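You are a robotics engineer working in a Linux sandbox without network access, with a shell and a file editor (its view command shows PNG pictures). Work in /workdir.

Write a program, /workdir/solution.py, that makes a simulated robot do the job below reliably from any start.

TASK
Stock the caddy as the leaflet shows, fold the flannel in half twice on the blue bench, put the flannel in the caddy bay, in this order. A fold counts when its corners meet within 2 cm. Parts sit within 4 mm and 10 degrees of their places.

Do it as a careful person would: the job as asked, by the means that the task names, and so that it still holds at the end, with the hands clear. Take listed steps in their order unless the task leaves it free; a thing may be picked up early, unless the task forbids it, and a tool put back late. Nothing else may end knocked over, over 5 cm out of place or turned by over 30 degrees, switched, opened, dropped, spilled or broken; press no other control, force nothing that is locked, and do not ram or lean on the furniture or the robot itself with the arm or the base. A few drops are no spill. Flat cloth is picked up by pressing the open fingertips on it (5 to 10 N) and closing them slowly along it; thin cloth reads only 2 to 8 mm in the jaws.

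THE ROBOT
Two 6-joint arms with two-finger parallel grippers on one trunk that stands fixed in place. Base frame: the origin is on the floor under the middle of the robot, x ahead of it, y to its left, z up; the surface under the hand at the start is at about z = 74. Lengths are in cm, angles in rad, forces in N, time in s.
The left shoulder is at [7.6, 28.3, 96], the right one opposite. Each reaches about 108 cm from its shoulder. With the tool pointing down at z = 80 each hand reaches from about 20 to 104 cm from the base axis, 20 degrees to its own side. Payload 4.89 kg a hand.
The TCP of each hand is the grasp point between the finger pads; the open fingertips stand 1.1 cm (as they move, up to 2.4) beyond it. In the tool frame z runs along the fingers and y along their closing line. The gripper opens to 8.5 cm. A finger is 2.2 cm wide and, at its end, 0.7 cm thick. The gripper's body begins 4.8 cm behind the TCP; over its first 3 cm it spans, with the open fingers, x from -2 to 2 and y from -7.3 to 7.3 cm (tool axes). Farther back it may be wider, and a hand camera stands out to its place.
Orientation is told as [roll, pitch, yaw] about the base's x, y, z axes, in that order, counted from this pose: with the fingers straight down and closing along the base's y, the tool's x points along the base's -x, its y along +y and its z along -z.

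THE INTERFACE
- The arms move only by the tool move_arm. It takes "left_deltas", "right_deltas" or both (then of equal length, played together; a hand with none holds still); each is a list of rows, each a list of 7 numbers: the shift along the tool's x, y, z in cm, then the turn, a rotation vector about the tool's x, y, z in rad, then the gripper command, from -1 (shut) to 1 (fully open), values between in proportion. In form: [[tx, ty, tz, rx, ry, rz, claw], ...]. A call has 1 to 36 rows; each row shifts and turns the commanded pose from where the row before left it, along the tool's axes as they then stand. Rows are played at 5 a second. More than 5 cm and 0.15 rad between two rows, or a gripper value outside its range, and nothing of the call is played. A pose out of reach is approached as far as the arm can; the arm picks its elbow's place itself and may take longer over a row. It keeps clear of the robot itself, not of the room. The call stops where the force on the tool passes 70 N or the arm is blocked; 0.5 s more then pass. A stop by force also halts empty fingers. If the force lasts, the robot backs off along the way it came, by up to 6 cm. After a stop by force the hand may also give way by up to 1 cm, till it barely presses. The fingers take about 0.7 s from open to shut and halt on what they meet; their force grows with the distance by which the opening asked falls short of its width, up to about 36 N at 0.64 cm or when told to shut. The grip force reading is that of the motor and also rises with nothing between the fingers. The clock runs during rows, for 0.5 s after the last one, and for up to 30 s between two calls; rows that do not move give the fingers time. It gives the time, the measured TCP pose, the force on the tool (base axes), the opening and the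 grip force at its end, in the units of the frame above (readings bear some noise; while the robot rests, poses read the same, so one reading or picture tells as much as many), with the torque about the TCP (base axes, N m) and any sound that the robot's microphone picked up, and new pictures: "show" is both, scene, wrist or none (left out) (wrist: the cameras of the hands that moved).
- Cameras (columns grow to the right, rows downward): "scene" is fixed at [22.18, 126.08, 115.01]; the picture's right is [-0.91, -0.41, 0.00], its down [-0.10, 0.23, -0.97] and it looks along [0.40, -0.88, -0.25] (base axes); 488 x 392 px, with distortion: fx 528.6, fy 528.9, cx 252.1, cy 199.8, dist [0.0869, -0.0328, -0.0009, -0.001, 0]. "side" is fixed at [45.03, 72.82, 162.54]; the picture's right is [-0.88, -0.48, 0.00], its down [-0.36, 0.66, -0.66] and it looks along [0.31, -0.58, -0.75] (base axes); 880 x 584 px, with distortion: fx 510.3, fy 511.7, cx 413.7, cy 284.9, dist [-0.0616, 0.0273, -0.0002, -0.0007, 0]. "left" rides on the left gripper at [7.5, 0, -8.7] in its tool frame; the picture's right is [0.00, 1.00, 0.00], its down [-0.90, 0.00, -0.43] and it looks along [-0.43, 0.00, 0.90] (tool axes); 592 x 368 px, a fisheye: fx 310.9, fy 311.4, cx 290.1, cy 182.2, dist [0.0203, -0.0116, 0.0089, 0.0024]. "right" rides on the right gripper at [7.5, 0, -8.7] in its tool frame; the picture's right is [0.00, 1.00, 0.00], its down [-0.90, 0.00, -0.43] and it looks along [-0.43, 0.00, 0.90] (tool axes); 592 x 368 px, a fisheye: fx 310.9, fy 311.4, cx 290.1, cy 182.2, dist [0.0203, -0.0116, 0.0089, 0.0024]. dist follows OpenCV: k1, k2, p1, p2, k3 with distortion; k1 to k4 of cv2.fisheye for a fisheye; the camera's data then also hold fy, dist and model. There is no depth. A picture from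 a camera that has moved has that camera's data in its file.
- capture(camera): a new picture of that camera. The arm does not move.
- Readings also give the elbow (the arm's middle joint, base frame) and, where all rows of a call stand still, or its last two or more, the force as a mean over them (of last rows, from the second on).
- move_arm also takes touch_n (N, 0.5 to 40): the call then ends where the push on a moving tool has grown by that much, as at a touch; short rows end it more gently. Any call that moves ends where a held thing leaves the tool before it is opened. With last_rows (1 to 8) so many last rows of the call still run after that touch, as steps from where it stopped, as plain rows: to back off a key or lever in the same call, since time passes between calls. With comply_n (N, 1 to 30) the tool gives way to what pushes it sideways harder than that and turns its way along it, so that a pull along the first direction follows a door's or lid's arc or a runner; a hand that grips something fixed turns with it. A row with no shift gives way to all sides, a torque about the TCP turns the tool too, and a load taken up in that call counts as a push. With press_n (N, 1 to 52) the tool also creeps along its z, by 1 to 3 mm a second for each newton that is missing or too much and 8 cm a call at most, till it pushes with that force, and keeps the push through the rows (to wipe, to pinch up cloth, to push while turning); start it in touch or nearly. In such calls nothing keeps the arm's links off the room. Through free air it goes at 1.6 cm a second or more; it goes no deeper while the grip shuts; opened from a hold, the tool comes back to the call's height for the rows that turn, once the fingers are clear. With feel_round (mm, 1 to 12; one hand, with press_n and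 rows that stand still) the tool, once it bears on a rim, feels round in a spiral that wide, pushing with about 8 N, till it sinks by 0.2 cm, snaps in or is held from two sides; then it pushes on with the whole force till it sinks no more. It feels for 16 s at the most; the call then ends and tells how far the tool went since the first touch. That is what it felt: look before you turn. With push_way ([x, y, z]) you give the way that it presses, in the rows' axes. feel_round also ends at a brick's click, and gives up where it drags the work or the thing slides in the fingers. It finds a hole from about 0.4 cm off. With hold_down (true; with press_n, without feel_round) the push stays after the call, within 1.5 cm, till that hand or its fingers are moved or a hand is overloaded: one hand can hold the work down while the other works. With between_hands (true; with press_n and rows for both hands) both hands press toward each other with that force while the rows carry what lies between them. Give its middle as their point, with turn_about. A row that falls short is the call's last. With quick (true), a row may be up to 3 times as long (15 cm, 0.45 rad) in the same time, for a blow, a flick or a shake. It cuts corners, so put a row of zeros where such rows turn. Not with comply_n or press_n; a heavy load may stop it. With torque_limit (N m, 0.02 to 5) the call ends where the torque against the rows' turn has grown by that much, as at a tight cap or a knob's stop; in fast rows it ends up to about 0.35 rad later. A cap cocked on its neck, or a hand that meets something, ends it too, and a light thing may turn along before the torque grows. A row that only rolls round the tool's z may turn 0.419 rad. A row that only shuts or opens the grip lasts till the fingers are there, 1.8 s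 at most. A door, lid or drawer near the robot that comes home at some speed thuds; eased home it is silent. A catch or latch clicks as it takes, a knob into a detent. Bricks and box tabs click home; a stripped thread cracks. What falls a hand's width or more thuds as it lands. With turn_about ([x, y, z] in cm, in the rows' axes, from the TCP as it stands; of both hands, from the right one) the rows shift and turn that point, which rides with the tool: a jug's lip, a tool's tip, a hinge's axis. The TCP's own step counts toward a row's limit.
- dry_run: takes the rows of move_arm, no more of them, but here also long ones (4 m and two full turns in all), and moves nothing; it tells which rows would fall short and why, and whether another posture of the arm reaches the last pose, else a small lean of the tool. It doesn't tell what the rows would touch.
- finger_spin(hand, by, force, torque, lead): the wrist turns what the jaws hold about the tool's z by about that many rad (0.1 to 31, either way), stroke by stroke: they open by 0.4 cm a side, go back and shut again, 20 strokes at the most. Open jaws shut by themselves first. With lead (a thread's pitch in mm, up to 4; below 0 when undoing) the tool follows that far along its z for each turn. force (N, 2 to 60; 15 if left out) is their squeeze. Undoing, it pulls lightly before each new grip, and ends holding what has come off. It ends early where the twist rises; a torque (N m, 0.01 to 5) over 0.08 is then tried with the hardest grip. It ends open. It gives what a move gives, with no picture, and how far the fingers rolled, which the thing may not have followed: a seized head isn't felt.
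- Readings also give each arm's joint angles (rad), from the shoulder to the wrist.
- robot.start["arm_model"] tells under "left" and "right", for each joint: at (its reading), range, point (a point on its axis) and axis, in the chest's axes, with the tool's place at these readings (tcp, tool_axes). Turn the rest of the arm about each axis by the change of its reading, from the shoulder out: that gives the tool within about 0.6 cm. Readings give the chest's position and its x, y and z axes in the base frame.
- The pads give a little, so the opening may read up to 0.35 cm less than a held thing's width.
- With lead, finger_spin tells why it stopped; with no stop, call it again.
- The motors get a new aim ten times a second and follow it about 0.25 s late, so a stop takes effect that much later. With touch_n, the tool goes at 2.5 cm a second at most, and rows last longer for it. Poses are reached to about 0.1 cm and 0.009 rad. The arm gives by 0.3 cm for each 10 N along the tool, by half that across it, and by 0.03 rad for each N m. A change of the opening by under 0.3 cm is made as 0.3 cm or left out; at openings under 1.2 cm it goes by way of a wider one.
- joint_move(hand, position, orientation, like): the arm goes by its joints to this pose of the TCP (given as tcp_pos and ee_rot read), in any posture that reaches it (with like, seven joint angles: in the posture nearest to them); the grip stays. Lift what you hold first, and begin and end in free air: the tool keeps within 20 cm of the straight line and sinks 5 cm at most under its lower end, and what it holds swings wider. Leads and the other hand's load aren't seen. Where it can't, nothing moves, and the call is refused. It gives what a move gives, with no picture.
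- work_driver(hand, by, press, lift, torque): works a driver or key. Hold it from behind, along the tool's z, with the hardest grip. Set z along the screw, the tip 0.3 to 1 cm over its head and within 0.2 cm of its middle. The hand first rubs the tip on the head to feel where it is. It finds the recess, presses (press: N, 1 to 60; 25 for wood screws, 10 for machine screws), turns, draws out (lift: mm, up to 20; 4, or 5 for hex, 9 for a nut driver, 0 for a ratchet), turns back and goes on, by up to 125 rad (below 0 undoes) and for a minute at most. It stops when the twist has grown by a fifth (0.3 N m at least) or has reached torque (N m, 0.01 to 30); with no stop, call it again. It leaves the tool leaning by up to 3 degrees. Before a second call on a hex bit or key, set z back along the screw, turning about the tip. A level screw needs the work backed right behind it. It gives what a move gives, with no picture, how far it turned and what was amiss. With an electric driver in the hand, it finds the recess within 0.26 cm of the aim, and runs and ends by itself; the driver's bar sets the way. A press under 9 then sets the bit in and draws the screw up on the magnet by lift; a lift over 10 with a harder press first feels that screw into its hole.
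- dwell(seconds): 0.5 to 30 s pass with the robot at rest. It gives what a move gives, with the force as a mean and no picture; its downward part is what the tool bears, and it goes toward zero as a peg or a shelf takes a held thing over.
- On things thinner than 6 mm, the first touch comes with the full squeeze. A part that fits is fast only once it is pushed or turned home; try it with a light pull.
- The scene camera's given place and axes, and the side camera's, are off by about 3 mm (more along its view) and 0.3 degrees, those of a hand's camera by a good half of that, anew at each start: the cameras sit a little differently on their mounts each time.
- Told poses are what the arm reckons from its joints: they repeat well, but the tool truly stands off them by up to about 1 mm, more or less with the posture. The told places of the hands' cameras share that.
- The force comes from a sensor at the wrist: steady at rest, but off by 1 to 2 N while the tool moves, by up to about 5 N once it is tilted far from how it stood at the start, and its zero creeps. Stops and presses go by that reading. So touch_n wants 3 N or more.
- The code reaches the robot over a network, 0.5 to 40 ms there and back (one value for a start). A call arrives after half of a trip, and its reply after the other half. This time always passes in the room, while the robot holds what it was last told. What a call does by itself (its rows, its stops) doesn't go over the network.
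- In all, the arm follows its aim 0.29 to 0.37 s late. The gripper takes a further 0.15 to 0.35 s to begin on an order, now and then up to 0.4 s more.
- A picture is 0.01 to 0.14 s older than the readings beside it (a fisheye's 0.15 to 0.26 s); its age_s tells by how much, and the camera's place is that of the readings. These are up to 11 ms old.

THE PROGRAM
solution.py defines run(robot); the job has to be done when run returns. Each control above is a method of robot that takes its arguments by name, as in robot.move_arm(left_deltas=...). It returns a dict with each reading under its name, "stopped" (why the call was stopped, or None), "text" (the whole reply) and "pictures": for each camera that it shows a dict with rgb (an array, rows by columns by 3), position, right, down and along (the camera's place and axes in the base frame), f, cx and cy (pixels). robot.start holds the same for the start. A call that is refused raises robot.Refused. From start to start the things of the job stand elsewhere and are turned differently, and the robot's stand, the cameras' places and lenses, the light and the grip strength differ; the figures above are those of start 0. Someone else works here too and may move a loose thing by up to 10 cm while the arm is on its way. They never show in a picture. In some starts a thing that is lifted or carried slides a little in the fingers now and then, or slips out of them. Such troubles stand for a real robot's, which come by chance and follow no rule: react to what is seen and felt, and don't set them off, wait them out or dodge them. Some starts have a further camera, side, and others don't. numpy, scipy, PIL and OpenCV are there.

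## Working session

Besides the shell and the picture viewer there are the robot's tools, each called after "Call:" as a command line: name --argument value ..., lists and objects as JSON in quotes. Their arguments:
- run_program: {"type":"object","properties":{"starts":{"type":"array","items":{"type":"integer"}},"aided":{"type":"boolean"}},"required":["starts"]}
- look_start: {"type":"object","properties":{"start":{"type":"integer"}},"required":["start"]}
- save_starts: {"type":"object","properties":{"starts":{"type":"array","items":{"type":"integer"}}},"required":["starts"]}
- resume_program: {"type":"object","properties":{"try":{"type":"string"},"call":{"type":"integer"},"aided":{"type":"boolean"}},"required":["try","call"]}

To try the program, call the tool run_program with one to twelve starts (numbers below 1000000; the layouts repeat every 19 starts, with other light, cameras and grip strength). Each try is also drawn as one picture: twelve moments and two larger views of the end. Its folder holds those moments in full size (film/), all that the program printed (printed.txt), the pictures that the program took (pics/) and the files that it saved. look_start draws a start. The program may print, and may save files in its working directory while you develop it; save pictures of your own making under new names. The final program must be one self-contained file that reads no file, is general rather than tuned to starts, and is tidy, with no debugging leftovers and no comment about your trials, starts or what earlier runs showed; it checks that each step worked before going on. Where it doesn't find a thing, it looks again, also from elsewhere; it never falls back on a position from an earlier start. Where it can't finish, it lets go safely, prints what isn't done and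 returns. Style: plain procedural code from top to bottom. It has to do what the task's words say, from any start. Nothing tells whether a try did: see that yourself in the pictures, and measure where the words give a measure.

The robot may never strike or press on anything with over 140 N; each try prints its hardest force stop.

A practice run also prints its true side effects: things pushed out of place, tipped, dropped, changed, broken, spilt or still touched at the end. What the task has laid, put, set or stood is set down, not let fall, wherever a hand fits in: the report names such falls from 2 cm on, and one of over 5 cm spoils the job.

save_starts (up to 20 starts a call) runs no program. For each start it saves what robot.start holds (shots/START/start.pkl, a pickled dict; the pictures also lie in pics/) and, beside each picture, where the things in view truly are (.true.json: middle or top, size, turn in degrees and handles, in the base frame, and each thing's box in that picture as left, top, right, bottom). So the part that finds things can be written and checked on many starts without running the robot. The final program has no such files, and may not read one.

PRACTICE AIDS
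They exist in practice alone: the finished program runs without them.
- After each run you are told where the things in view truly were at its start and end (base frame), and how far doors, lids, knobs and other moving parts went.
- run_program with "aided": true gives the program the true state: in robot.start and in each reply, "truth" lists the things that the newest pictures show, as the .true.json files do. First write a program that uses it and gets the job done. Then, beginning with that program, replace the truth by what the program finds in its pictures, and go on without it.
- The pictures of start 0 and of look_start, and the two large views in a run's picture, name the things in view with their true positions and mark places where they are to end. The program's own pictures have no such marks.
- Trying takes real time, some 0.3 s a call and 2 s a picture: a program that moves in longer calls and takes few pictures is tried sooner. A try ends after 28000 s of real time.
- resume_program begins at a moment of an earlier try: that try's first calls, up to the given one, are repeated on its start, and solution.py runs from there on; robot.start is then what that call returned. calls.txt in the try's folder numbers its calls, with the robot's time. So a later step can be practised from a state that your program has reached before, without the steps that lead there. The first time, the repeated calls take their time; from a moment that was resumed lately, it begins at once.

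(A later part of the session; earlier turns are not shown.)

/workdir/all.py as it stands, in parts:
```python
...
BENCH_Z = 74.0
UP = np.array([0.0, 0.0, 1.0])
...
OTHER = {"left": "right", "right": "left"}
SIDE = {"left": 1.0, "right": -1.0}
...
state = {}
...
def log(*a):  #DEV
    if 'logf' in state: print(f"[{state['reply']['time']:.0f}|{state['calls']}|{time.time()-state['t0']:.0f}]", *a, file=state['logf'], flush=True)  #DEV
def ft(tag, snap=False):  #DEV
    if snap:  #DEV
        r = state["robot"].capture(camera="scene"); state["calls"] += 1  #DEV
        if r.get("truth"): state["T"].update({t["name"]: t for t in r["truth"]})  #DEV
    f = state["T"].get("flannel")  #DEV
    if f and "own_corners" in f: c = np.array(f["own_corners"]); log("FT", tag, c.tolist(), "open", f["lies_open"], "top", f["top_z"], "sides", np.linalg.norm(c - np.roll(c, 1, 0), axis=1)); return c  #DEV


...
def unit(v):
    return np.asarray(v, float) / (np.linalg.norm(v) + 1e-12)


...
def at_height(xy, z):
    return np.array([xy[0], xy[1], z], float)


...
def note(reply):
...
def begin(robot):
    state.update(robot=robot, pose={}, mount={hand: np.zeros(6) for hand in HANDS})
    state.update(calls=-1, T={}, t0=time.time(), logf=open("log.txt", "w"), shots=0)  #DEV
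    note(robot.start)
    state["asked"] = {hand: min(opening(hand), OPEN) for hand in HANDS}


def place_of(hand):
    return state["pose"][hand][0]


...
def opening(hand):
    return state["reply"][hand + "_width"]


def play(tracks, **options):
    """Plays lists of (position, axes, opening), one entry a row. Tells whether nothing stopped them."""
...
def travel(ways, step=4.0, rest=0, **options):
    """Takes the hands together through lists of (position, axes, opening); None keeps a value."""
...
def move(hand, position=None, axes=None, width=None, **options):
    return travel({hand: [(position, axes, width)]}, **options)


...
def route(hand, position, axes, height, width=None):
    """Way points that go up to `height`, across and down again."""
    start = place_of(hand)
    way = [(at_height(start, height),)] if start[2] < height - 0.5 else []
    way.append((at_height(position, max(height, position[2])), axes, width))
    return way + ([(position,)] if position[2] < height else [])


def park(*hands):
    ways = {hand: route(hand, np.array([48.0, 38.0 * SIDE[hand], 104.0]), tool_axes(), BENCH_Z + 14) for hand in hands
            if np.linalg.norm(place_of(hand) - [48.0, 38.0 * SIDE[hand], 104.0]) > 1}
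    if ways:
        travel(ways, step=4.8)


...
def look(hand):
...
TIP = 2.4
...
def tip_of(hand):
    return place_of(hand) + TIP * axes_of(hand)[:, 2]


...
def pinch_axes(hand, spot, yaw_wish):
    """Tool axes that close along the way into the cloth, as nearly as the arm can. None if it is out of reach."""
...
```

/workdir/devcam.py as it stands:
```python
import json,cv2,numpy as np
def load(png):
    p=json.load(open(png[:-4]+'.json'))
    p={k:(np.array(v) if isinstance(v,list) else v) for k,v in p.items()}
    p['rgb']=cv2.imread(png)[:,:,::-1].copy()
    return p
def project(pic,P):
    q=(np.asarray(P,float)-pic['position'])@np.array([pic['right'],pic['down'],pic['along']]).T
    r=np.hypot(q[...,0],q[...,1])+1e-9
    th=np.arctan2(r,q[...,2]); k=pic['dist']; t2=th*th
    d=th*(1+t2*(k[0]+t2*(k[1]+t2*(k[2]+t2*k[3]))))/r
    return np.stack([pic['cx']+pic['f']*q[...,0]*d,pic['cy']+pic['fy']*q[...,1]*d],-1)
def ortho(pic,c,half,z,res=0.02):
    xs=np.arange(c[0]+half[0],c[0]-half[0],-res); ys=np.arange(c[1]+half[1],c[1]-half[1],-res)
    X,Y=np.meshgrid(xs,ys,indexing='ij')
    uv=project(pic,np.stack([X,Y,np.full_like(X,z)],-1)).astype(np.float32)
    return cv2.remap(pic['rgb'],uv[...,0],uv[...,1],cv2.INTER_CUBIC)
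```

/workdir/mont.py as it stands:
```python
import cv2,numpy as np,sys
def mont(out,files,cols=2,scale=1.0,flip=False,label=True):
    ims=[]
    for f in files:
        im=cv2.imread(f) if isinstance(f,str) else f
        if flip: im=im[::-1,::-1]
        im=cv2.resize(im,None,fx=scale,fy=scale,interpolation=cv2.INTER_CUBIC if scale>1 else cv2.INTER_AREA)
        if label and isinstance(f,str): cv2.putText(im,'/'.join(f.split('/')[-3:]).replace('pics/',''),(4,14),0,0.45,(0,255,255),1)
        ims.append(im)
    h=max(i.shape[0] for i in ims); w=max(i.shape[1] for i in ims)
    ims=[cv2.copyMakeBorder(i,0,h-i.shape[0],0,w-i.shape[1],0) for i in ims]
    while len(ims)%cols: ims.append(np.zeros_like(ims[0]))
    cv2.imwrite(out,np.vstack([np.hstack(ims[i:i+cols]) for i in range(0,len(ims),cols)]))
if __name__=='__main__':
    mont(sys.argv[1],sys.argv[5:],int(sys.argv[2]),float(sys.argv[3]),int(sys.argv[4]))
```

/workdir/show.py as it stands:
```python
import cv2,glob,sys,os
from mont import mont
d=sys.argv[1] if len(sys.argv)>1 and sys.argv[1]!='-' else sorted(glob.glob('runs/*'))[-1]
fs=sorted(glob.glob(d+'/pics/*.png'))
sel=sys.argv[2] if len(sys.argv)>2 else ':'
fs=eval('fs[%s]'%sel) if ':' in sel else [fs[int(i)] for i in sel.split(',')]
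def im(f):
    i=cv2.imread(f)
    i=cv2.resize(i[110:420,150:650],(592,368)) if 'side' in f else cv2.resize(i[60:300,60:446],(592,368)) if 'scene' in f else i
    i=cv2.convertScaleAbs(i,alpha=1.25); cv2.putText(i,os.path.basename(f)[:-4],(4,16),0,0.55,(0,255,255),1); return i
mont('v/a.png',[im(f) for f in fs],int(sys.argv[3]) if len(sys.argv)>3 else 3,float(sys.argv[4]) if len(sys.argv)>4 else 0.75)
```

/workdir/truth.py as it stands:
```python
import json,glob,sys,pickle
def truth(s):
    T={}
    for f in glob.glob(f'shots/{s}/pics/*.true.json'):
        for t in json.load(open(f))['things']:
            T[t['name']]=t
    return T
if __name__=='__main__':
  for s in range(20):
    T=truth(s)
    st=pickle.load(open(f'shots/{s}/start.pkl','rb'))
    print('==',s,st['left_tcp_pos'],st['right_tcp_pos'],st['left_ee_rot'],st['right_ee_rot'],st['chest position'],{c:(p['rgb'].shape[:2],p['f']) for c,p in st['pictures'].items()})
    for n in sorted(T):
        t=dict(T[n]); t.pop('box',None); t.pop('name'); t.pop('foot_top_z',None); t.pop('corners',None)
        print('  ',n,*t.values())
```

View /workdir/v/a.png

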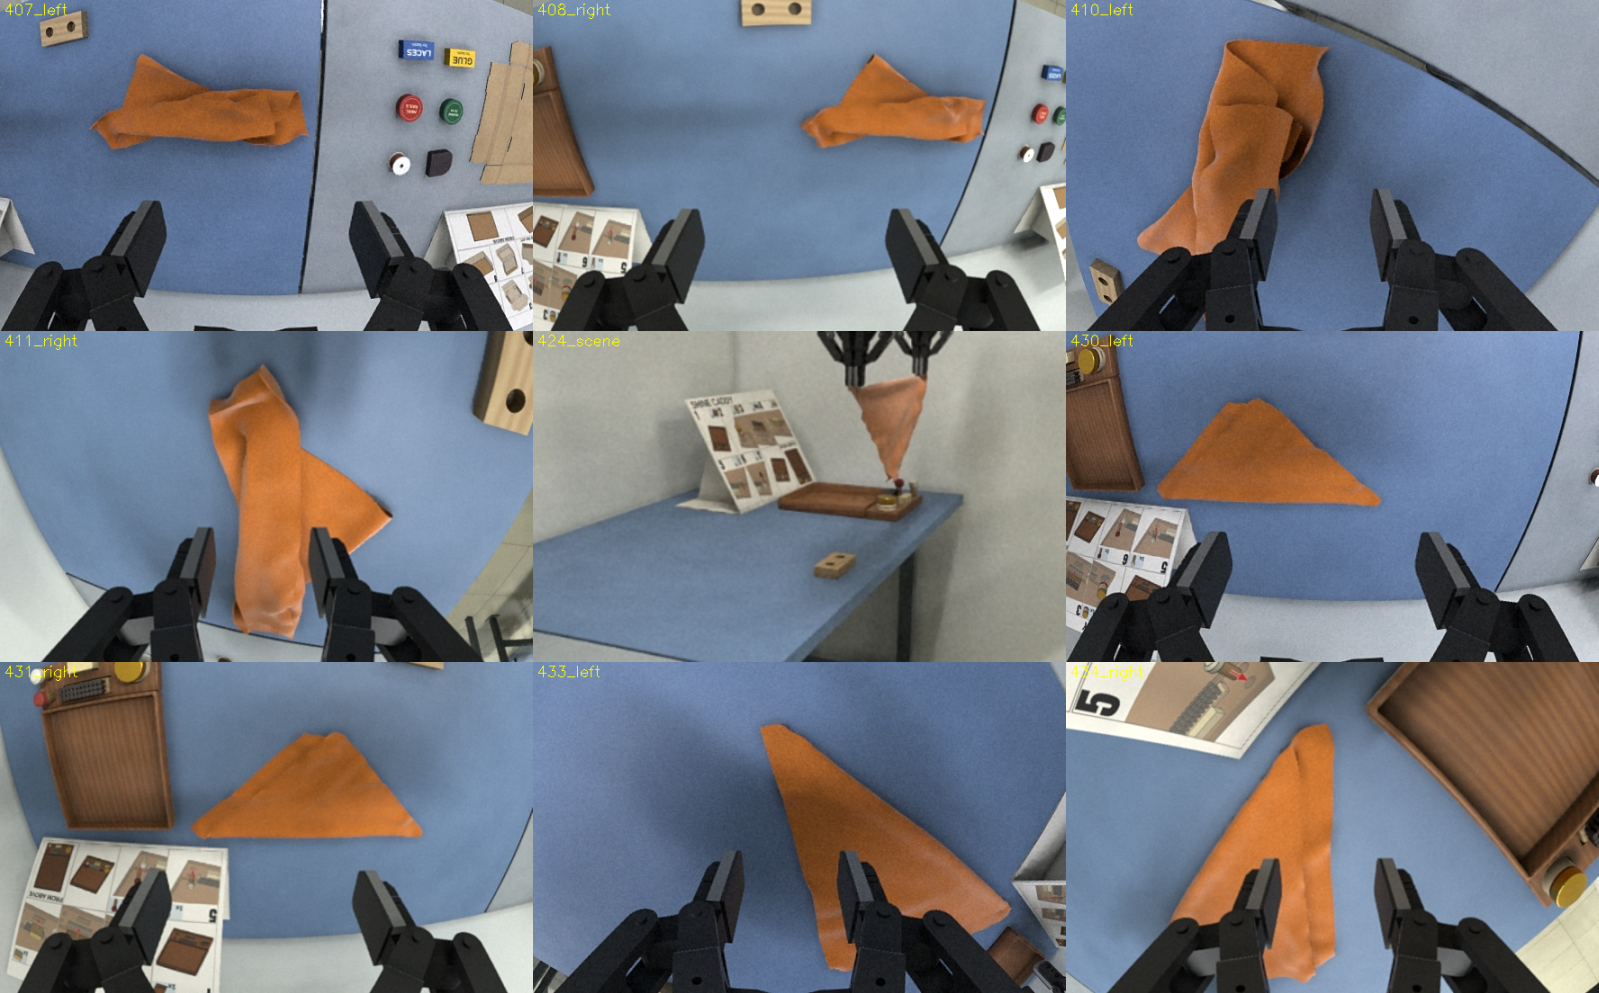

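```bash
cd /workdir && for r in 006 007 008 009 010; do echo == $r; tail -n1 runs/${r}_start0/calls.txt; head -c 300 runs/${r}_start0/calls.txt | head -2; grep -hE "FT|PINCH|SPAN|corners" runs/${r}_start0/log.txt | cut -c1-200 | tail -12; done; cat dev/clib.py dev/c3b.py
```

```text
== 006
221 315.1 s capture
1 1.9 s move_arm
2 1.9 s capture
[287|1|1] FT start [[97.4, 22.6, 74.4], [95.0, 13.3, 74.1], [95.9, 4.3, 76.1], [80.1, 21.1, 74.1]] open 0.28 top 79.9 sides [17.37  9.61  9.26 23.15]
[296|6|29] FT pinched [[97.4, 22.6, 74.4], [95.0, 13.3, 74.1], [95.9, 4.3, 76.1], [81.9, 19.9, 74.1]] open 0.29 top 79.6 sides [15.74  9.61  9.26 21.06]
[298|9|38] FT lift 6 [[97.4, 22.6, 74.4], [95.0, 13.3, 74.1], [95.5, 4.1, 76.6], [81.7, 20.0, 79.7]] open 0.28 top 80.6 sides [16.77  9.61  9.55 21.28]
[301|12|53] FT hang [[86.9, 28.3, 79.9], [92.3, 13.7, 74.1], [79.1, 13.7, 82.5], [85.7, 20.2, 108.5]] open 0.16 top 109.5 sides [29.75 16.61 15.65 27.6 ]
[301|13|54] FT hang [[86.4, 28.2, 79.9], [92.3, 13.7, 74.1], [78.7, 14.0, 82.5], [85.7, 20.1, 108.5]] open 0.16 top 109.5 sides [29.73 16.69 15.99 27.61]
[310|16|83] FT dragged [[84.6, 29.2, 74.1], [91.9, 13.8, 74.1], [84.9, 19.3, 78.2], [84.8, 45.1, 75.1]] open 0.39 top 78.6 sides [15.93 17.04  9.8  25.99]
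[315|21|92] FT laid [[84.6, 29.2, 74.1], [91.9, 13.8, 74.1], [84.9, 19.3, 78.2], [84.6, 46.0, 74.6]] open 0.4 top 78.5 sides [16.81 17.04  9.8  26.94]
== 007
229 360.9 s move_arm
1 1.9 s move_arm
2 1.9 s capture
[287|1|1] FT start [[97.4, 22.6, 74.4], [95.0, 13.3, 74.1], [95.9, 4.3, 76.1], [80.1, 21.1, 74.1]] open 0.28 top 79.9 sides [17.37  9.61  9.26 23.15]
[304|7|58] FT hang [[70.3, -27.1, 92.2], [80.9, -26.0, 80.2], [70.7, -23.4, 92.4], [74.9, -25.6, 119.6]] open 0.17 top 120.9 sides [27.82 16.05 16.11 27.61]
[314|11|105] FT kite [[78.4, 1.3, 74.1], [85.0, -16.1, 74.1], [73.1, 7.4, 74.1], [84.5, 20.4, 75.9]] open 0.57 top 77.6 sides [20.13 18.61 26.34 17.38]
[325|15|141] FT hang [[70.9, -23.4, 93.0], [77.6, -33.8, 80.9], [76.2, -22.3, 92.5], [74.9, -25.4, 120.0]] open 0.18 top 121.4 sides [27.37 17.3  16.39 27.7 ]
[336|19|201] FT kite [[79.8, -7.1, 74.1], [75.5, -15.0, 75.2], [77.5, 9.0, 74.1], [84.6, 20.5, 76.0]] open 0.36 top 78.4 sides [28.08  9.06 24.11 13.65]
[348|24|240] FT hang [[72.6, -25.9, 90.2], [81.8, -28.4, 79.7], [75.3, -31.5, 93.7], [74.6, -25.9, 119.9]] open 0.15 top 120.7 sides [29.77 14.18 15.74 26.8 ]
[358|28|285] FT kite [[76.5, 0.0, 74.1], [87.6, -15.7, 74.1], [79.4, -5.6, 74.2], [84.4, 20.2, 75.8]] open 0.5 top 77.6 sides [21.76 19.23 13.01 26.33]
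== 008
248 392.8 s capture
1 1.9 s move_arm
2 1.9 s capture
[361|1|1] FT start [[76.5, 0.1, 74.1], [87.6, -15.7, 74.1], [79.4, -5.6, 74.3], [84.4, 20.2, 75.8]] open 0.5 top 77.5 sides [21.66 19.31 13.01 26.32]
[381|10|92] FT hang [[67.5, -9.9, 83.0], [66.0, -28.1, 96.0], [59.0, -12.4, 84.7], [62.6, 9.2, 101.9]] open 0.3 top 103.1 sides [27.31 22.42 20.57 27.85]
[381|11|93] FT hang [[67.4, -9.9, 83.0], [66.0, -28.1, 96.0], [58.8, -12.4, 84.7], [62.6, 9.2, 101.9]] open 0.3 top 103.1 sides [27.3  22.41 20.64 27.87]
[393|19|144] FT laid [[78.3, -10.1, 74.1], [96.1, -29.0, 74.4], [72.9, -10.6, 74.1], [92.3, 9.0, 74.1]] open 0.53 top 76.9 sides [23.68 25.96 29.61 27.58]
== 009
285 465.6 s capture
1 1.9 s move_arm
2 1.9 s capture
[393|1|1] FT start [[78.3, -10.1, 74.1], [96.1, -29.0, 74.4], [72.9, -10.6, 74.1], [92.3, 9.0, 74.1]] open 0.53 top 76.9 sides [23.68 25.96 29.61 27.58]
[419|12|67] FT hang [[55.3, 0.2, 80.0], [61.6, -24.4, 75.4], [62.8, -25.7, 106.8], [61.8, -3.0, 106.8]] open 0.13 top 108.5 sides [27.76 25.81 31.45 22.72]
[425|14|86] FT low [[67.7, 2.5, 74.1], [65.6, -26.2, 74.1], [94.9, -25.6, 74.7], [93.9, -3.2, 74.5]] open 0.84 top 76.7 sides [26.82 28.78 29.31 22.42]
[432|21|104] FT laid [[69.5, 4.3, 74.1], [71.0, -24.7, 74.1], [97.1, -16.7, 74.2], [89.0, 6.8, 74.3]] open 0.79 top 77.8 sides [19.66 29.04 27.3  24.86]
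[452|27|141] FT pinched [[69.5, 4.3, 74.1], [72.0, -24.8, 74.1], [95.5, -16.4, 74.1], [87.3, 5.9, 74.2]] open 0.75 top 77.6 sides [17.87 29.21 24.96 23.76]
[458|30|156] FT folded held [[70.7, 4.2, 74.1], [71.3, -25.0, 74.0], [71.8, -23.7, 74.9], [89.7, -7.5, 74.7]] open 0.46 top 77.3 sides [22.32 29.21  1.66 24.14]
[466|37|169] FT fold 1 [[70.7, 4.2, 74.1], [71.3, -25.0, 74.1], [72.1, -25.0, 75.1], [89.8, -7.5, 74.5]] open 0.46 top 77.3 sides [22.4  29.21  1.28 24.9 ]
== 010
335 508.5 s capture
1 1.9 s move_arm
2 1.9 s capture
[449|15|32] FT before [[69.5, 4.1, 74.1], [70.9, -24.5, 74.1], [96.6, -17.4, 74.2], [89.1, 6.6, 74.3]] open 0.79 top 77.8 sides [19.76 28.63 26.66 25.14]
[458|22|50] FT up [[69.6, 3.3, 74.1], [72.3, -22.7, 79.0], [96.1, -18.1, 74.2], [88.6, 5.8, 74.3]] open 0.76 top 80.1 sides [19.16 26.6  24.71 25.05]
[464|27|59] FT after [[69.6, 3.3, 74.1], [70.5, -25.1, 74.1], [96.1, -18.1, 74.2], [88.6, 5.8, 74.3]] open 0.78 top 77.9 sides [19.16 28.41 26.54 25.05]
[464|28|60] FT before [[69.6, 3.3, 74.1], [70.5, -25.1, 74.1], [96.1, -18.1, 74.2], [88.6, 5.8, 74.3]] open 0.78 top 77.9 sides [19.16 28.41 26.54 25.05]
[474|35|77] FT up [[68.5, 2.3, 74.1], [71.9, -23.3, 79.4], [95.2, -19.5, 74.2], [88.1, 4.5, 74.3]] open 0.75 top 80.5 sides [19.72 26.36 24.17 25.03]
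[479|40|87] FT after [[68.4, 2.3, 74.1], [69.7, -25.9, 74.1], [95.3, -19.5, 74.2], [88.0, 4.5, 74.3]] open 0.79 top 77.9 sides [19.72 28.23 26.39 25.09]
[479|41|88] FT before [[68.4, 2.3, 74.1], [69.7, -25.9, 74.1], [95.3, -19.5, 74.2], [88.0, 4.5, 74.3]] open 0.79 top 77.9 sides [19.72 28.23 26.39 25.09]
[488|48|107] FT up [[68.0, 1.9, 74.1], [71.1, -24.2, 77.5], [94.9, -20.0, 74.2], [87.8, 4.2, 74.3]] open 0.77 top 80.0 sides [19.93 26.5  24.39 25.22]
[494|53|117] FT after [[67.9, 1.9, 74.1], [70.1, -25.4, 74.1], [94.9, -20.0, 74.2], [87.8, 4.1, 74.3]] open 0.8 top 77.8 sides [20.02 27.39 25.38 25.12]
[494|54|118] FT before [[67.9, 1.9, 74.1], [70.1, -25.4, 74.1], [94.9, -20.0, 74.2], [87.8, 4.1, 74.3]] open 0.8 top 77.8 sides [20.02 27.39 25.38 25.12]
[503|61|135] FT up [[67.5, 1.5, 74.1], [71.6, -23.0, 77.8], [94.4, -20.7, 74.2], [87.5, 3.6, 74.3]] open 0.76 top 80.3 sides [20.11 25.11 23.2  25.26]
[508|66|144] FT after [[67.5, 1.5, 74.1], [70.0, -25.3, 74.1], [94.4, -20.7, 74.2], [87.5, 3.6, 74.3]] open 0.79 top 77.7 sides [20.11 26.92 24.83 25.26]
def ft(tag, cam="side"):
    try: r = state["robot"].capture(camera=cam)
    except Exception: r = state["robot"].capture(camera="scene")
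    state["calls"] += 1
    if r.get("truth"): state["T"].update({t["name"]: t for t in r["truth"]})
    f = state["T"].get("flannel")
    c = np.array(f["own_corners"])
    log("FT", tag, c.tolist(), "open", f["lies_open"], "top", f["top_z"], "sides", np.linalg.norm(c - np.roll(c, 1, 0), axis=1))
    return c

def tip_of(hand):
    return place_of(hand) + 2.4 * axes_of(hand)[:, 2]

def tip_pose(hand, tip, yaw, least=0.0):
    for lean in np.arange(least, 1.3, 0.05):
        axes = tool_axes(yaw, lean * outward(hand, tip))
        if spare_reach(hand, tip - 2.4 * axes[:, 2], axes) > 2:
            return tip - 2.4 * axes[:, 2], axes
    raise Trouble("out of reach %s %s" % (hand, tip))

def pinch_axes(hand, xy, closing):
    best = (math.inf, None)
    for turn in np.radians(np.arange(-90, 91, 10)):
        for flip in (0, math.pi):
            yaw = wrap(bearing(closing) + math.pi / 2 + turn + flip)
            along = heading(yaw) * np.sign(heading(yaw) @ outward(hand, xy))
            for lean in np.arange(0, 0.56, 0.05):
                axes = tool_axes(yaw, lean * along)
                if spare_reach(hand, at_height(xy, BENCH_Z + 5) - 2.4 * axes[:, 2], axes) > 0.7:
                    cost = abs(turn) + 2 * lean + 0.1 * abs(wrap(yaw - bearing(outward(hand, xy))))
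                    best = min(best, (cost, axes), key=lambda b: b[0])
                    break
    if best[1] is None: raise Trouble("pinch out of reach %s %s" % (hand, xy))
    return best[1]

def pinch(hand, xy, axes, width=4.0, press=7.0, n=8, z=BENCH_Z):
    p = at_height(xy, z) - axes[:, 2] * 2.3
    hi = tip_pose(hand, at_height(xy, BENCH_Z + 10), yaw_and_lean(axes)[0])
    way = [(at_height(place_of(hand), BENCH_Z + 12),)] if place_of(hand)[2] < BENCH_Z + 8 else []
    travel({hand: way + [(*hi, width), (p + UP * 1.5, axes)]}, step=4.0, rest=1)
    move(hand, p - UP * 1.0, axes, step=0.4, touch_n=4.0)
    p, axes = state["pose"][hand]
    play({hand: [(p, axes, w) for w in np.linspace(width, 0, n)] + [(p, axes, 0.0)] * 2}, press_n=press)

def tips(ways, step=2.5, **options):
    """ways: hand -> list of (tip, yaw)"""
    return travel({h: [tip_pose(h, np.array(t, float), *y) for t, *y in way] for h, way in ways.items()}, step=step, **options)

def origin():
    b = state["T"]["blue bench"]["top"]
    return np.array([b[0] - 34, b[1], BENCH_Z])

def yaw_of(hand):
    return yaw_and_lean(axes_of(hand))[0]

def pair_way(middle, span, yaws, least=0.0):
    return {h: tip_pose(h, np.array(middle, float) + [0, SIDE[h] * span / 2, 0], yaws[h], least) for h in HANDS}

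def pair_go(points, yaws, step=2.5, **o):
    poses = [pair_way(m, s, yaws) for m, s in points]
    return travel({h: [p[h] for p in poses] for h in HANDS}, step=step, **o)

def span():
    return np.linalg.norm(tip_of("left") - tip_of("right"))

def stretch(limit=46):
    d = unit(tip_of("left") - tip_of("right")) * (limit - span()) / 2
    travel({h: [(place_of(h) + SIDE[h] * d,)] for h in HANDS}, step=0.25, touch_n=3.5)
    log("span", span())
    return span()

def release(*hands):
    for w in (1.5, 3.0):
        travel({h: [(None, None, w)] for h in hands}, rest=1)
    travel({h: [(place_of(h) + UP * 3,), tip_pose(h, tip_of(h) + UP * 10, yaw_of(h))] for h in hands}, step=2.0)

def overview(O):
    travel({"left": [(*camera_pose(O + [6, 16, 40], -0.0), OPEN)], "right": [(*camera_pose(O + [6, -16, 40], 0.0), OPEN)]}, rest=1)
    look("left"); look("right")

def pinch2(spots, width=4.0, press=7.0, n=8):
    """spots: hand -> (xy, axes)"""
    ways = {}
    for h, (xy, axes) in spots.items():
        ways[h] = [(*tip_pose(h, at_height(xy, BENCH_Z + 10), yaw_and_lean(axes)[0]), width), (at_height(xy, BENCH_Z + 1.2) - axes[:, 2] * 2.3, axes)]
    travel(ways, rest=1)
    for h, (xy, axes) in spots.items():
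        move(h, at_height(xy, BENCH_Z - 1.0) - axes[:, 2] * 2.3, axes, step=0.4, touch_n=4.0)
        p, axes = state["pose"][h]
        play({h: [(p, axes, w) for w in np.linspace(width, 0, n)] + [(p, axes, 0.0)] * 2}, press_n=press)
def run(robot):
    begin(robot)
    park("left")
    for width, inside, press, n in ((2.4, 0.9, 6, 5), (3.0, 0.8, 6, 6), (4.0, 0.8, 6, 8), (2.0, 1.6, 6, 4), (3.0, 1.3, 6, 6)):
        c = ft("before")
        d = unit(unit(c[0] - c[1])[:2] + unit(c[2] - c[1])[:2])
        xy = c[1][:2] + inside * d
        axes = pinch_axes("right", xy, d)
        pinch("right", xy, axes, width, press, n)
        p = place_of("right")
        look("right")
        move("right", p + UP * 5 + at_height(d, 0) * 1.5, step=1.5, rest=2)
        look("right"); c = ft("up")
        log("REL", width, inside, "w", opening("right"), "corner-tip", c[1] - tip_of("right"))
        move("right", p + UP * 0.5, step=1.5, rest=1)
        move("right", width=3.0, rest=4)
        move("right", p + UP * 4, step=1.0, width=6.0, rest=2)
        look("right"); c = ft("after")
        log("REL after", c[1] - at_height(xy, BENCH_Z), "d", d)
```

```bash
cd /workdir && cat off.py build.py
cat > dev/dlib.py <<'EOF'


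import os, base64, zlib
def dev_caddy():
    T = state["T"]
    bay = T["caddy bay"]; c = T["caddy"]
    log("truth caddy", c, bay)
def keep(tag):
    d = {k: v for k, v in state.items() if k not in ("robot", "logf", "reply", "pose")}
    pickle.dump(d, open(f"s{state['calls']:04d}.pkl", "wb")); log("KEEP", tag, state["calls"])
def restore(robot, path):
    begin(robot)
    d = pickle.load(open("/workdir/runs/" + path, "rb")); d.pop("t0")
    state.update(d); note(robot.start); state["calls"] -= 1
EOF
cat > dev/p1.py <<'EOF'
def pinch_on(hand, xy, d, w, press=6.0, n=5):
    """xy: where the inner finger's face stands; d: from the outer finger to the inner"""
    axes = pinch_axes(hand, {"tip": xy, "inward": d}, 0.0)
    cl = unit(axes[:2, 1]) * np.sign(axes[:2, 1] @ d)
    low = at_height(xy - cl * w / 2, BENCH_Z) - TIP * axes[:, 2]
    travel({hand: route(hand, low + UP * 1.0, axes, BENCH_Z + 8, w)}, step=3.0, rest=2)
    move(hand, low - UP * 0.8, axes, step=0.3, touch_n=4.0)
    p = place_of(hand)
    play({hand: [(p, axes, w)] * 2 + [(p + at_height(cl * (w - o) / 2, 0), axes, o) for o in (*np.linspace(w, 0, n + 1)[1:], 0, 0)]}, press_n=press)
    return cl, axes
def unpinch(hand, cl, axes, w, press=4.0, n=5):
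    p = place_of(hand)
    move(hand, at_height(p, BENCH_Z + TIP - 0.5), axes, step=0.3, touch_n=3.0)
    p = place_of(hand)
    play({hand: [(p, axes, 0.0)] * 2 + [(p - at_height(cl * o / 2, 0), axes, o) for o in (*np.linspace(0, w, n + 1)[1:], w, w)]}, press_n=press)
    move(hand, place_of(hand) + UP * 4, axes, step=1.0, rest=2)
def run(robot):
    begin(robot); state["calls"] = 269
    log(os.path.exists("/workdir/src"), os.getcwd())
    for hand, k, trials in (("right", 1, ((0.2, 2.4), (0.2, 3.0), (0.6, 3.0))), ("left", 0, ((0.8, 3.5), (0.3, 2.0), (0.0, 2.4)))):
      park(OTHER[hand])
      for s, w in trials:
        c = ft("before", True)
        d = unit([1, -SIDE[hand]])
        xy = c[k][:2] + (s + 0.7 + w) * d
        cl, axes = pinch_on(hand, xy, d, w)
        p = place_of(hand)
        look(hand)
        move(hand, p + UP * 5 + at_height(d, 0) * 1.5, step=1.5, rest=2)
        look(hand); c1 = ft("up")
        log("REL", s, w, "w", opening(hand), "corner-tip", (c1[k] - tip_of(hand))[:2] @ d, (c1[k] - tip_of(hand))[2])
        move(hand, p + UP * 0.6, step=1.5, rest=1)
        unpinch(hand, cl, axes, w + 0.6)
        look(hand); c2 = ft("after")
        log("REL after", (c2[k] - c[k])[:2] @ d, c2[k] - c[k])
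EOF
cat dev/dlib.py dev/p1.py > dev/_x.py; python3 build.py dev/_x.py; sed -n '266,272p' runs/009_start0/calls.txt
```

```text
import sys,glob,json,pickle; sys.path.insert(0,'/workdir')
import build as _b
exec(compile(_b.build(),'/workdir/all.py','exec')); open('/workdir/all.py','w').write(_b.build())
from devcam import load
from truth import truth
from mont import mont
state.update(mount={h:np.zeros(6) for h in HANDS},pose={})
CAMAX=np.array([[0,1,0],[-0.9024,0,-0.4309],[-0.4309,0,0.9024]]).T
def vpng(f,width=8.5):
    p=load(f); h='left' if 'left' in f.split('/')[-1] else 'right'
    A=np.array([p['right'],p['down'],p['along']]).T@CAMAX.T
    return make_view(p,h,(p['position']-A@CAMERA_AT,A),width)
def vpkl(f):
    p,h,pose,w,m,T=pickle.load(open(f,'rb')); state['mount'][h]=m
    v=make_view(p,h,pose,w); v['hand']=h; v['T']={t['name']:t for t in T or []}; v['width']=w
    import re
    st=int(re.search(r'start(\d+)',f).group(1))%19; t=truth(st); b=(t if isinstance(t,dict) else {x['name']:x for x in t})['caddy bay']['top']; state['caddy']=np.array([b[0]-3.8,b[1],0,76.3])
    return v
def bgr(v,g=1.3): return cv2.convertScaleAbs(np.ascontiguousarray(v['rgb'][:,:,::-1]),alpha=g)
def outline(im,m,c):
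    cv2.drawContours(im,cv2.findContours(m.astype(np.uint8),cv2.RETR_LIST,cv2.CHAIN_APPROX_NONE)[0],-1,c,1)
import sys,glob
def build(extra=None,final=False):
    t=''.join(open(f).read() for f in sorted(glob.glob('/workdir/src/*.py')))
    if extra: t+='\n\n'+open(extra).read()
    if final: t=''.join(l for l in t.splitlines(True) if '#DEV' not in l)
    return t
if __name__=='__main__':
    a=sys.argv[1] if len(sys.argv)>1 else None
    t=build(None if a in(None,'final') else a,a=='final'); compile(t,'solution.py','exec'); open('/workdir/solution.py','w').write(t)
266 431.8 s move_arm
267 431.8 s capture
268 431.8 s capture
269 431.8 s capture
270 435.1 s move_arm
271 436.6 s move_arm
272 445.6 s move_arm
```

Call:
resume_program --try "009_start0" --call 269 --aided true

```text
start 0: the program ran to its end; ended at 529 s after 74 calls; force stops 1, the hardest at 70 N; side effects: none; picture: runs/012_start0/film.png
truly, at the start (base frame, cm): cream jar middle [77.6, 42.9, 76.3], turned -107.0 degrees; welt brush middle [89.7, 31.7, 75.9], turned -58.0 degrees; suede eraser middle [73.2, 13.4, 75.7], turned 69.0 degrees; white dauber middle [62.6, 19.9, 76.9], turned -127.0 degrees; red dauber middle [77.7, 27.4, 76.9], turned 180.0 degrees; flannel middle [91.1, 15.1, 75.8], its own corners [[97.4, 22.6, 74.4], [95.0, 13.3, 74.1], [95.9, 4.3, 76.1], [80.1, 21.1, 74.1]], 28% lying open; blue bench top [94.7, -9.7, 74.0], turned -90.0 degrees; caddy bay top [86.2, -43.2, 74.5], turned -90.0 degrees; dauber block middle [67.2, 7.3, 75.0], turned -90.0 degrees; shine caddy middle [82.4, -43.2, 75.5], turned -90.0 degrees
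truly, at the end (base frame, cm): cream jar middle [70.9, -35.3, 76.8], turned -137.0 degrees; welt brush middle [72.9, -44.5, 76.4], turned -90.0 degrees; suede eraser middle [68.9, -44.3, 76.2], turned 90.0 degrees; white dauber middle [69.0, -51.7, 77.3], turned -142.0 degrees; red dauber middle [72.9, -51.7, 77.3], turned 156.0 degrees; flannel middle [83.9, -7.1, 74.4], its own corners [[68.5, 4.8, 74.1], [70.7, -22.7, 74.1], [96.8, -16.8, 74.2], [89.1, 6.9, 74.3]], 81% lying open; blue bench top [94.7, -9.7, 74.0], turned -90.0 degrees; caddy bay top [86.2, -43.2, 74.5], turned -90.0 degrees; dauber block middle [66.2, 8.0, 75.0], turned -95.0 degrees; shine caddy middle [82.4, -43.2, 75.5], turned -90.0 degrees
```

```bash
cd /workdir && cut -c1-200 runs/012_start0/log.txt | grep -v "look" | head -75; python3 show.py runs/012_start0 : 5 0.5
```

```text
[432|269|0] True /workdir/runs/012_start0
[434|270|2]    mv left [ 48.01  37.99 103.94] err [ 0.01 -0.01 -0.06] 0.003 ypl [0. 0. 0.] F [-0.2, -0.8, -0.8] w 8.51 0.1   
[434|271|3] FT before [[69.5, 4.3, 74.1], [71.0, -24.7, 74.1], [97.1, -16.7, 74.2], [89.0, 6.8, 74.3]] open 0.79 top 77.8 sides [19.66 29.04 27.3  24.86]
[437|272|5]    mv right [ 72.45 -23.34  77.42] err [-0.03 -0.12  0.02] 0.007 ypl [-0.79 -0.   -0.  ] F [0.1, 0.3, 0.2] w 2.44 0.2   
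[439|273|9]    mv right [ 72.53 -23.25  76.56] err [ 0.05 -0.03  0.96] 0.004 ypl [-0.78  0.   -0.  ] F [-0.3, 0.2, 2.2] w 2.44 0.0 stopped in row 6 (right hand): the force on the tool changed by as mu
[442|274|16]    mv right [ 73.34 -22.44  76.58] err [-0.04 -0.04  0.02] 0.005 ypl [-0.79 -0.    0.  ] F [-0.7, -0.7, 5.0] w 0.2 35.9  {'press_n': 6.0} 
[443|276|26]    mv right [ 74.36 -21.34  81.34] err [-0.04  0.04 -0.24] 0.001 ypl [-0.79 -0.01  0.  ] F [0.0, 0.3, 0.0] w 0.2 35.7   
[443|277|27] FT up [[69.5, 4.3, 74.1], [73.8, -21.5, 77.9], [97.0, -16.8, 74.2], [89.0, 6.8, 74.3]] open 0.76 top 79.9 sides [19.66 26.43 23.96 24.92]
[443|277|27] REL 0.2 2.4 w 0.2 corner-tip -0.5019361243555348 -1.0400407997943972
[445|278|31]    mv right [ 73.42 -22.47  77.16] err [ 0.08 -0.03 -0.02] 0.000 ypl [-0.79 -0.01  0.  ] F [0.4, -0.1, 0.6] w 0.2 35.3   
[446|279|36]    mv right [ 73.35 -22.45  76.59] err [-0.07  0.02  0.69] 0.006 ypl [-0.79  0.    0.  ] F [0.0, 0.2, 2.0] w 0.2 35.7 stopped in row 5 (right hand): the force on the tool changed by as mu
[449|280|45]    mv right [ 72.35 -23.5   76.5 ] err [ 0.06  0.01 -0.09] 0.003 ypl [-0.79  0.   -0.  ] F [-0.1, 0.8, 4.4] w 3.0 0.4  {'press_n': 4.0} 
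[450|281|48]    mv right [ 72.25 -23.52  80.27] err [-0.1  -0.02 -0.23] 0.003 ypl [-0.79 -0.   -0.  ] F [-0.2, 0.0, -0.2] w 3.0 0.0   
[450|282|49] FT after [[69.5, 4.3, 74.1], [70.9, -24.7, 74.1], [97.0, -16.8, 74.2], [89.0, 6.8, 74.3]] open 0.79 top 77.8 sides [19.66 29.03 27.27 24.92]
[450|282|49] REL after -0.07071067811860073 [-0.1  0.   0. ]
[450|283|49] FT before [[69.5, 4.3, 74.1], [70.9, -24.7, 74.1], [97.0, -16.8, 74.2], [89.0, 6.8, 74.3]] open 0.79 top 77.8 sides [19.66 29.03 27.27 24.92]
[452|284|51]    mv right [ 72.61 -22.99  77.44] err [0.01 0.01 0.04] 0.008 ypl [-0.78  0.   -0.  ] F [0.0, 0.2, 0.6] w 3.0 0.1   
[454|285|56]    mv right [ 72.62 -23.    76.5 ] err [0.02 0.   0.9 ] 0.003 ypl [-0.79 -0.   -0.  ] F [0.3, 0.0, 2.2] w 3.0 0.0 stopped in row 6 (right hand): the force on the tool changed by as much a
[456|286|64]    mv right [ 73.7  -21.9   76.54] err [0.02 0.04 0.04] 0.005 ypl [-0.79  0.    0.  ] F [-1.5, -1.2, 5.9] w 0.25 7.6  {'press_n': 6.0} 
[458|288|70]    mv right [ 74.75 -20.84  81.23] err [-0.01 -0.   -0.31] 0.002 ypl [-0.79 -0.    0.  ] F [-0.2, 0.0, 0.3] w 0.25 7.7   
[458|289|71] FT up [[69.5, 4.3, 74.1], [74.3, -21.0, 77.8], [97.0, -16.8, 74.2], [89.0, 6.8, 74.3]] open 0.75 top 80.0 sides [19.66 26.02 23.36 24.92]
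[458|289|71] REL 0.2 3.0 w 0.25 corner-tip -0.43136106965205273 -1.0300107999919135
[460|290|76]    mv right [ 73.7  -21.98  77.18] err [ 0.   -0.08  0.04] 0.002 ypl [-0.79  0.    0.  ] F [0.4, 0.4, 0.7] w 0.25 7.1   
[461|291|82]    mv right [ 73.71 -21.97  76.58] err [0.01 0.01 0.68] 0.006 ypl [-0.78 -0.    0.  ] F [-0.1, 0.1, 1.8] w 0.25 7.3 stopped in row 5 (right hand): the force on the tool changed by as much
[464|292|91]    mv right [ 72.43 -23.24  76.45] err [-0.01  0.   -0.13] 0.006 ypl [-0.78 -0.01  0.  ] F [0.0, 0.2, 1.7] w 3.64 0.3  {'press_n': 4.0} 
[465|293|94]    mv right [ 72.42 -23.25  80.35] err [-0.01 -0.01 -0.1 ] 0.005 ypl [-0.78  0.   -0.  ] F [0.0, 0.0, 0.2] w 3.64 0.1   
[465|294|95] FT after [[69.5, 4.3, 74.1], [71.0, -24.5, 74.1], [97.0, -16.8, 74.2], [89.0, 6.8, 74.3]] open 0.79 top 77.8 sides [19.66 28.84 27.12 24.92]
[465|294|95] REL after 0.2121320343558097 [0.1 0.2 0. ]
[465|295|96] FT before [[69.5, 4.3, 74.1], [71.0, -24.5, 74.1], [97.0, -16.8, 74.2], [89.0, 6.8, 74.3]] open 0.79 top 77.8 sides [19.66 28.84 27.12 24.92]
[467|296|99]    mv right [ 72.98 -22.45  77.44] err [0.   0.07 0.04] 0.004 ypl [-0.79 -0.    0.  ] F [0.0, 0.0, 0.8] w 3.05 0.0   
[469|297|104]    mv right [ 73.04 -22.56  76.51] err [ 0.06 -0.04  0.91] 0.004 ypl [-0.79 -0.    0.  ] F [-0.3, 0.1, 2.1] w 3.05 0.0 stopped in row 6 (right hand): the force on the tool changed by as 
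[471|298|114]    mv right [ 74.08 -21.5   76.55] err [-0.02 -0.    0.04] 0.004 ypl [-0.79 -0.   -0.  ] F [-2.3, -0.9, 6.0] w 0.17 36.0  {'press_n': 6.0} 
[473|300|124]    mv right [ 75.1  -20.35  81.38] err [-0.04  0.09 -0.17] 0.002 ypl [-0.79 -0.   -0.  ] F [-0.4, 0.1, 0.1] w 0.17 35.7   
[473|301|126] FT up [[69.5, 4.3, 74.1], [74.2, -20.9, 78.0], [97.0, -16.8, 74.2], [89.0, 6.8, 74.3]] open 0.75 top 79.5 sides [19.66 25.93 23.48 24.92]
[473|301|126] REL 0.6 3.0 w 0.17 corner-tip -1.0157048600583416 -0.980019199974393
[475|302|131]    mv right [ 74.1  -21.53  77.14] err [ 0.02 -0.03 -0.01] 0.001 ypl [-0.79 -0.   -0.  ] F [0.4, 0.5, 0.5] w 0.17 35.5   
[476|303|137]    mv right [ 74.12 -21.55  76.75] err [ 0.02 -0.02  0.85] 0.003 ypl [-0.79 -0.   -0.  ] F [-0.2, 0.2, 2.0] w 0.17 36.3 stopped in row 4 (right hand): the force on the tool changed by as
[479|304|146]    mv right [ 72.86 -22.78  76.48] err [ 0.01  0.04 -0.27] 0.004 ypl [-0.79  0.    0.  ] F [1.5, 0.7, 4.4] w 3.67 1.3  {'press_n': 4.0} 
[480|305|150]    mv right [ 72.82 -22.81  80.32] err [-0.04 -0.03 -0.16] 0.003 ypl [-0.79 -0.   -0.  ] F [0.0, 0.1, 0.2] w 3.64 0.1   
[480|306|151] FT after [[69.5, 4.3, 74.1], [71.4, -23.2, 74.1], [97.0, -16.8, 74.2], [89.0, 6.8, 74.3]] open 0.78 top 77.8 sides [19.66 27.57 26.39 24.92]
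[480|306|151] REL after 1.202081528016285 [0.4 1.3 0. ]
[483|307|154]    mv right [ 47.89 -38.01 103.93] err [-0.11 -0.01 -0.07] 0.005 ypl [0. 0. 0.] F [0.0, 0.2, 0.4] w 3.64 0.0   
[483|308|155] FT before [[69.5, 4.3, 74.1], [71.4, -23.2, 74.1], [97.0, -16.8, 74.2], [89.0, 6.8, 74.3]] open 0.78 top 77.8 sides [19.66 27.57 26.39 24.92]
[488|309|162]    mv left [72.    1.98 78.17] err [ 0.2  -0.02  0.77] 0.006 ypl [ 0.78 -0.01  0.  ] F [-0.7, 0.3, 15.9] w 3.61 2.6   
[489|310|165]    mv left [71.97  1.98 78.22] err [ 0.17 -0.02  2.62] 0.003 ypl [ 0.78 -0.    0.  ] F [0.0, 0.0, 3.1] w 3.56 0.3 stopped in row 3 (left hand): the force on the tool changed by as much a
[491|311|169]    mv left [73.14  0.85 77.51] err [-0.07  0.11 -0.71] 0.005 ypl [ 0.79  0.   -0.  ] F [0.0, -0.5, -0.1] w 0.0 27.4  {'press_n': 6.0} 
[493|313|172]    mv left [74.16 -0.27 82.55] err [-0.04 -0.06  0.04] 0.000 ypl [ 0.79  0.   -0.  ] F [0.0, -0.3, -0.5] w 0.0 26.7   
[493|314|174] FT up [[69.6, 4.3, 74.1], [71.4, -23.2, 74.1], [97.0, -16.8, 74.2], [89.0, 6.8, 74.3]] open 0.78 top 77.8 sides [19.56 27.56 26.39 24.92]
[493|314|174] REL 0.8 3.5 w 0.0 corner-tip -6.467884861277473 -6.050029999937507
[495|315|177]    mv left [73.19  0.89 78.04] err [ 0.05  0.04 -0.07] 0.000 ypl [ 0.79  0.   -0.  ] F [0.3, -0.5, -0.3] w 0.0 26.7   
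[497|316|184]    mv left [73.22  0.83 76.55] err [ 0.03 -0.06  0.65] 0.004 ypl [0.79 0.   0.  ] F [-0.5, 0.0, 1.0] w 0.0 27.2 stopped in row 8 (left hand): the force on the tool changed by as much as 
[499|317|194]    mv left [71.81  2.29 76.38] err [ 0.04  0.01 -0.17] 0.002 ypl [ 0.79  0.   -0.  ] F [0.7, -1.5, 3.3] w 4.17 0.2  {'press_n': 4.0} 
[501|318|198]    mv left [71.75  2.35 80.16] err [-0.06  0.06 -0.22] 0.002 ypl [ 0.79  0.   -0.  ] F [0.0, -0.7, -1.1] w 4.12 0.1   
[501|319|199] FT after [[68.9, 4.1, 74.1], [70.7, -22.7, 74.1], [96.8, -16.8, 74.2], [89.1, 6.9, 74.3]] open 0.81 top 77.2 sides [20.39 26.86 26.76 24.92]
[501|319|199] REL after -0.28284271247441484 [-0.6 -0.2  0. ]
[501|320|200] FT before [[68.9, 4.1, 74.1], [70.7, -22.7, 74.1], [96.8, -16.8, 74.2], [89.1, 6.9, 74.3]] open 0.81 top 77.2 sides [20.39 26.86 26.76 24.92]
[503|321|204]    mv left [70.44  2.65 78.39] err [ 0.13 -0.04  0.99] 0.003 ypl [ 0.79 -0.   -0.  ] F [-1.1, 0.4, 19.2] w 2.07 2.0   
[504|322|207]    mv left [70.43  2.65 78.4 ] err [ 0.12 -0.04  2.8 ] 0.004 ypl [ 0.78 -0.   -0.  ] F [-0.7, -0.1, 1.6] w 2.04 1.2 stopped in row 2 (left hand): the force on the tool changed by as much
[506|323|215]    mv left [71.12  2.02 78.4 ] err [-0.02  0.08  0.  ] 0.005 ypl [0.78 0.   0.  ] F [-1.1, 2.0, 6.7] w 0.0 29.4  {'press_n': 6.0} 
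[508|325|221]    mv left [72.1   0.92 83.07] err [-0.08 -0.04 -0.33] 0.000 ypl [0.78 0.   0.  ] F [0.3, -0.4, -0.4] w 0.0 29.3   
[508|326|223] FT up [[70.5, 3.1, 74.1], [70.7, -22.7, 74.1], [96.8, -16.8, 74.2], [89.1, 6.9, 74.3]] open 0.79 top 77.2 sides [18.99 25.8  26.76 24.92]
[508|326|223] REL 0.3 2.0 w 0.0 corner-tip -2.672880410768645 -6.570029999937503
[510|327|225]    mv left [71.14  2.05 79.02] err [0.02 0.03 0.02] 0.000 ypl [0.78 0.   0.  ] F [0.2, -0.6, -0.2] w 0.0 29.2   
[511|328|228]    mv left [71.12  2.05 78.39] err [-0.02  0.    2.49] 0.003 ypl [0.78 0.   0.  ] F [-0.2, -0.6, 0.2] w 0.0 28.8 stopped in row 4 (left hand): the force on the tool changed by as much as
[513|329|236]    mv left [70.3   2.9  78.35] err [ 0.1  -0.07 -0.04] 0.004 ypl [ 0.79 -0.   -0.  ] F [-0.3, -2.4, 4.4] w 2.6 0.2  {'press_n': 4.0} 
[515|330|239]    mv left [70.21  2.91 82.08] err [-0.09  0.01 -0.27] 0.009 ypl [ 0.79 -0.    0.  ] F [0.0, -0.1, -0.4] w 2.6 0.2   
[515|331|240] FT after [[68.7, 4.8, 74.2], [70.7, -22.7, 74.1], [96.8, -16.8, 74.2], [89.1, 6.9, 74.3]] open 0.8 top 77.2 sides [20.51 27.57 26.76 24.92]
[515|331|240] REL after -0.6363961030674448 [-0.2  0.7  0.1]
[515|332|240] FT before [[68.7, 4.8, 74.2], [70.7, -22.7, 74.1], [96.8, -16.8, 74.2], [89.1, 6.9, 74.3]] open 0.8 top 77.2 sides [20.51 27.57 26.76 24.92]
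[517|333|243]    mv left [70.05  3.49 78.38] err [0.01 0.03 0.98] 0.006 ypl [ 0.78 -0.   -0.  ] F [-0.9, -0.8, 1.3] w 2.27 0.2 stopped in row 5 (left hand): the force on the tool passed its limit at 7
[518|334|246]    mv left [70.05  3.49 78.38] err [0.01 0.03 2.78] 0.005 ypl [ 0.78 -0.   -0.  ] F [0.2, -0.3, 0.4] w 2.27 0.1 stopped in row 3 (left hand): the force on the tool changed by as much as 
[520|335|253]    mv left [70.96  2.72 78.39] err [0.06 0.08 0.01] 0.005 ypl [0.78 0.   0.  ] F [-1.8, 2.1, 6.1] w 0.0 28.7  {'press_n': 6.0} 
[522|337|257]    mv left [71.98  1.58 83.08] err [-0.04 -0.08 -0.31] 0.002 ypl [0.78 0.   0.  ] F [-0.1, -0.4, -1.0] w 0.0 28.7   
[522|338|259] FT up [[70.4, 3.3, 74.1], [70.7, -22.7, 74.1], [96.8, -16.8, 74.2], [89.1, 6.9, 74.3]] open 0.79 top 77.2 sides [19.04 26.   26.76 24.92]
[522|338|259] REL 0.0 2.4 w 0.0 corner-tip -2.3334605334890552 -6.580001199999899
```

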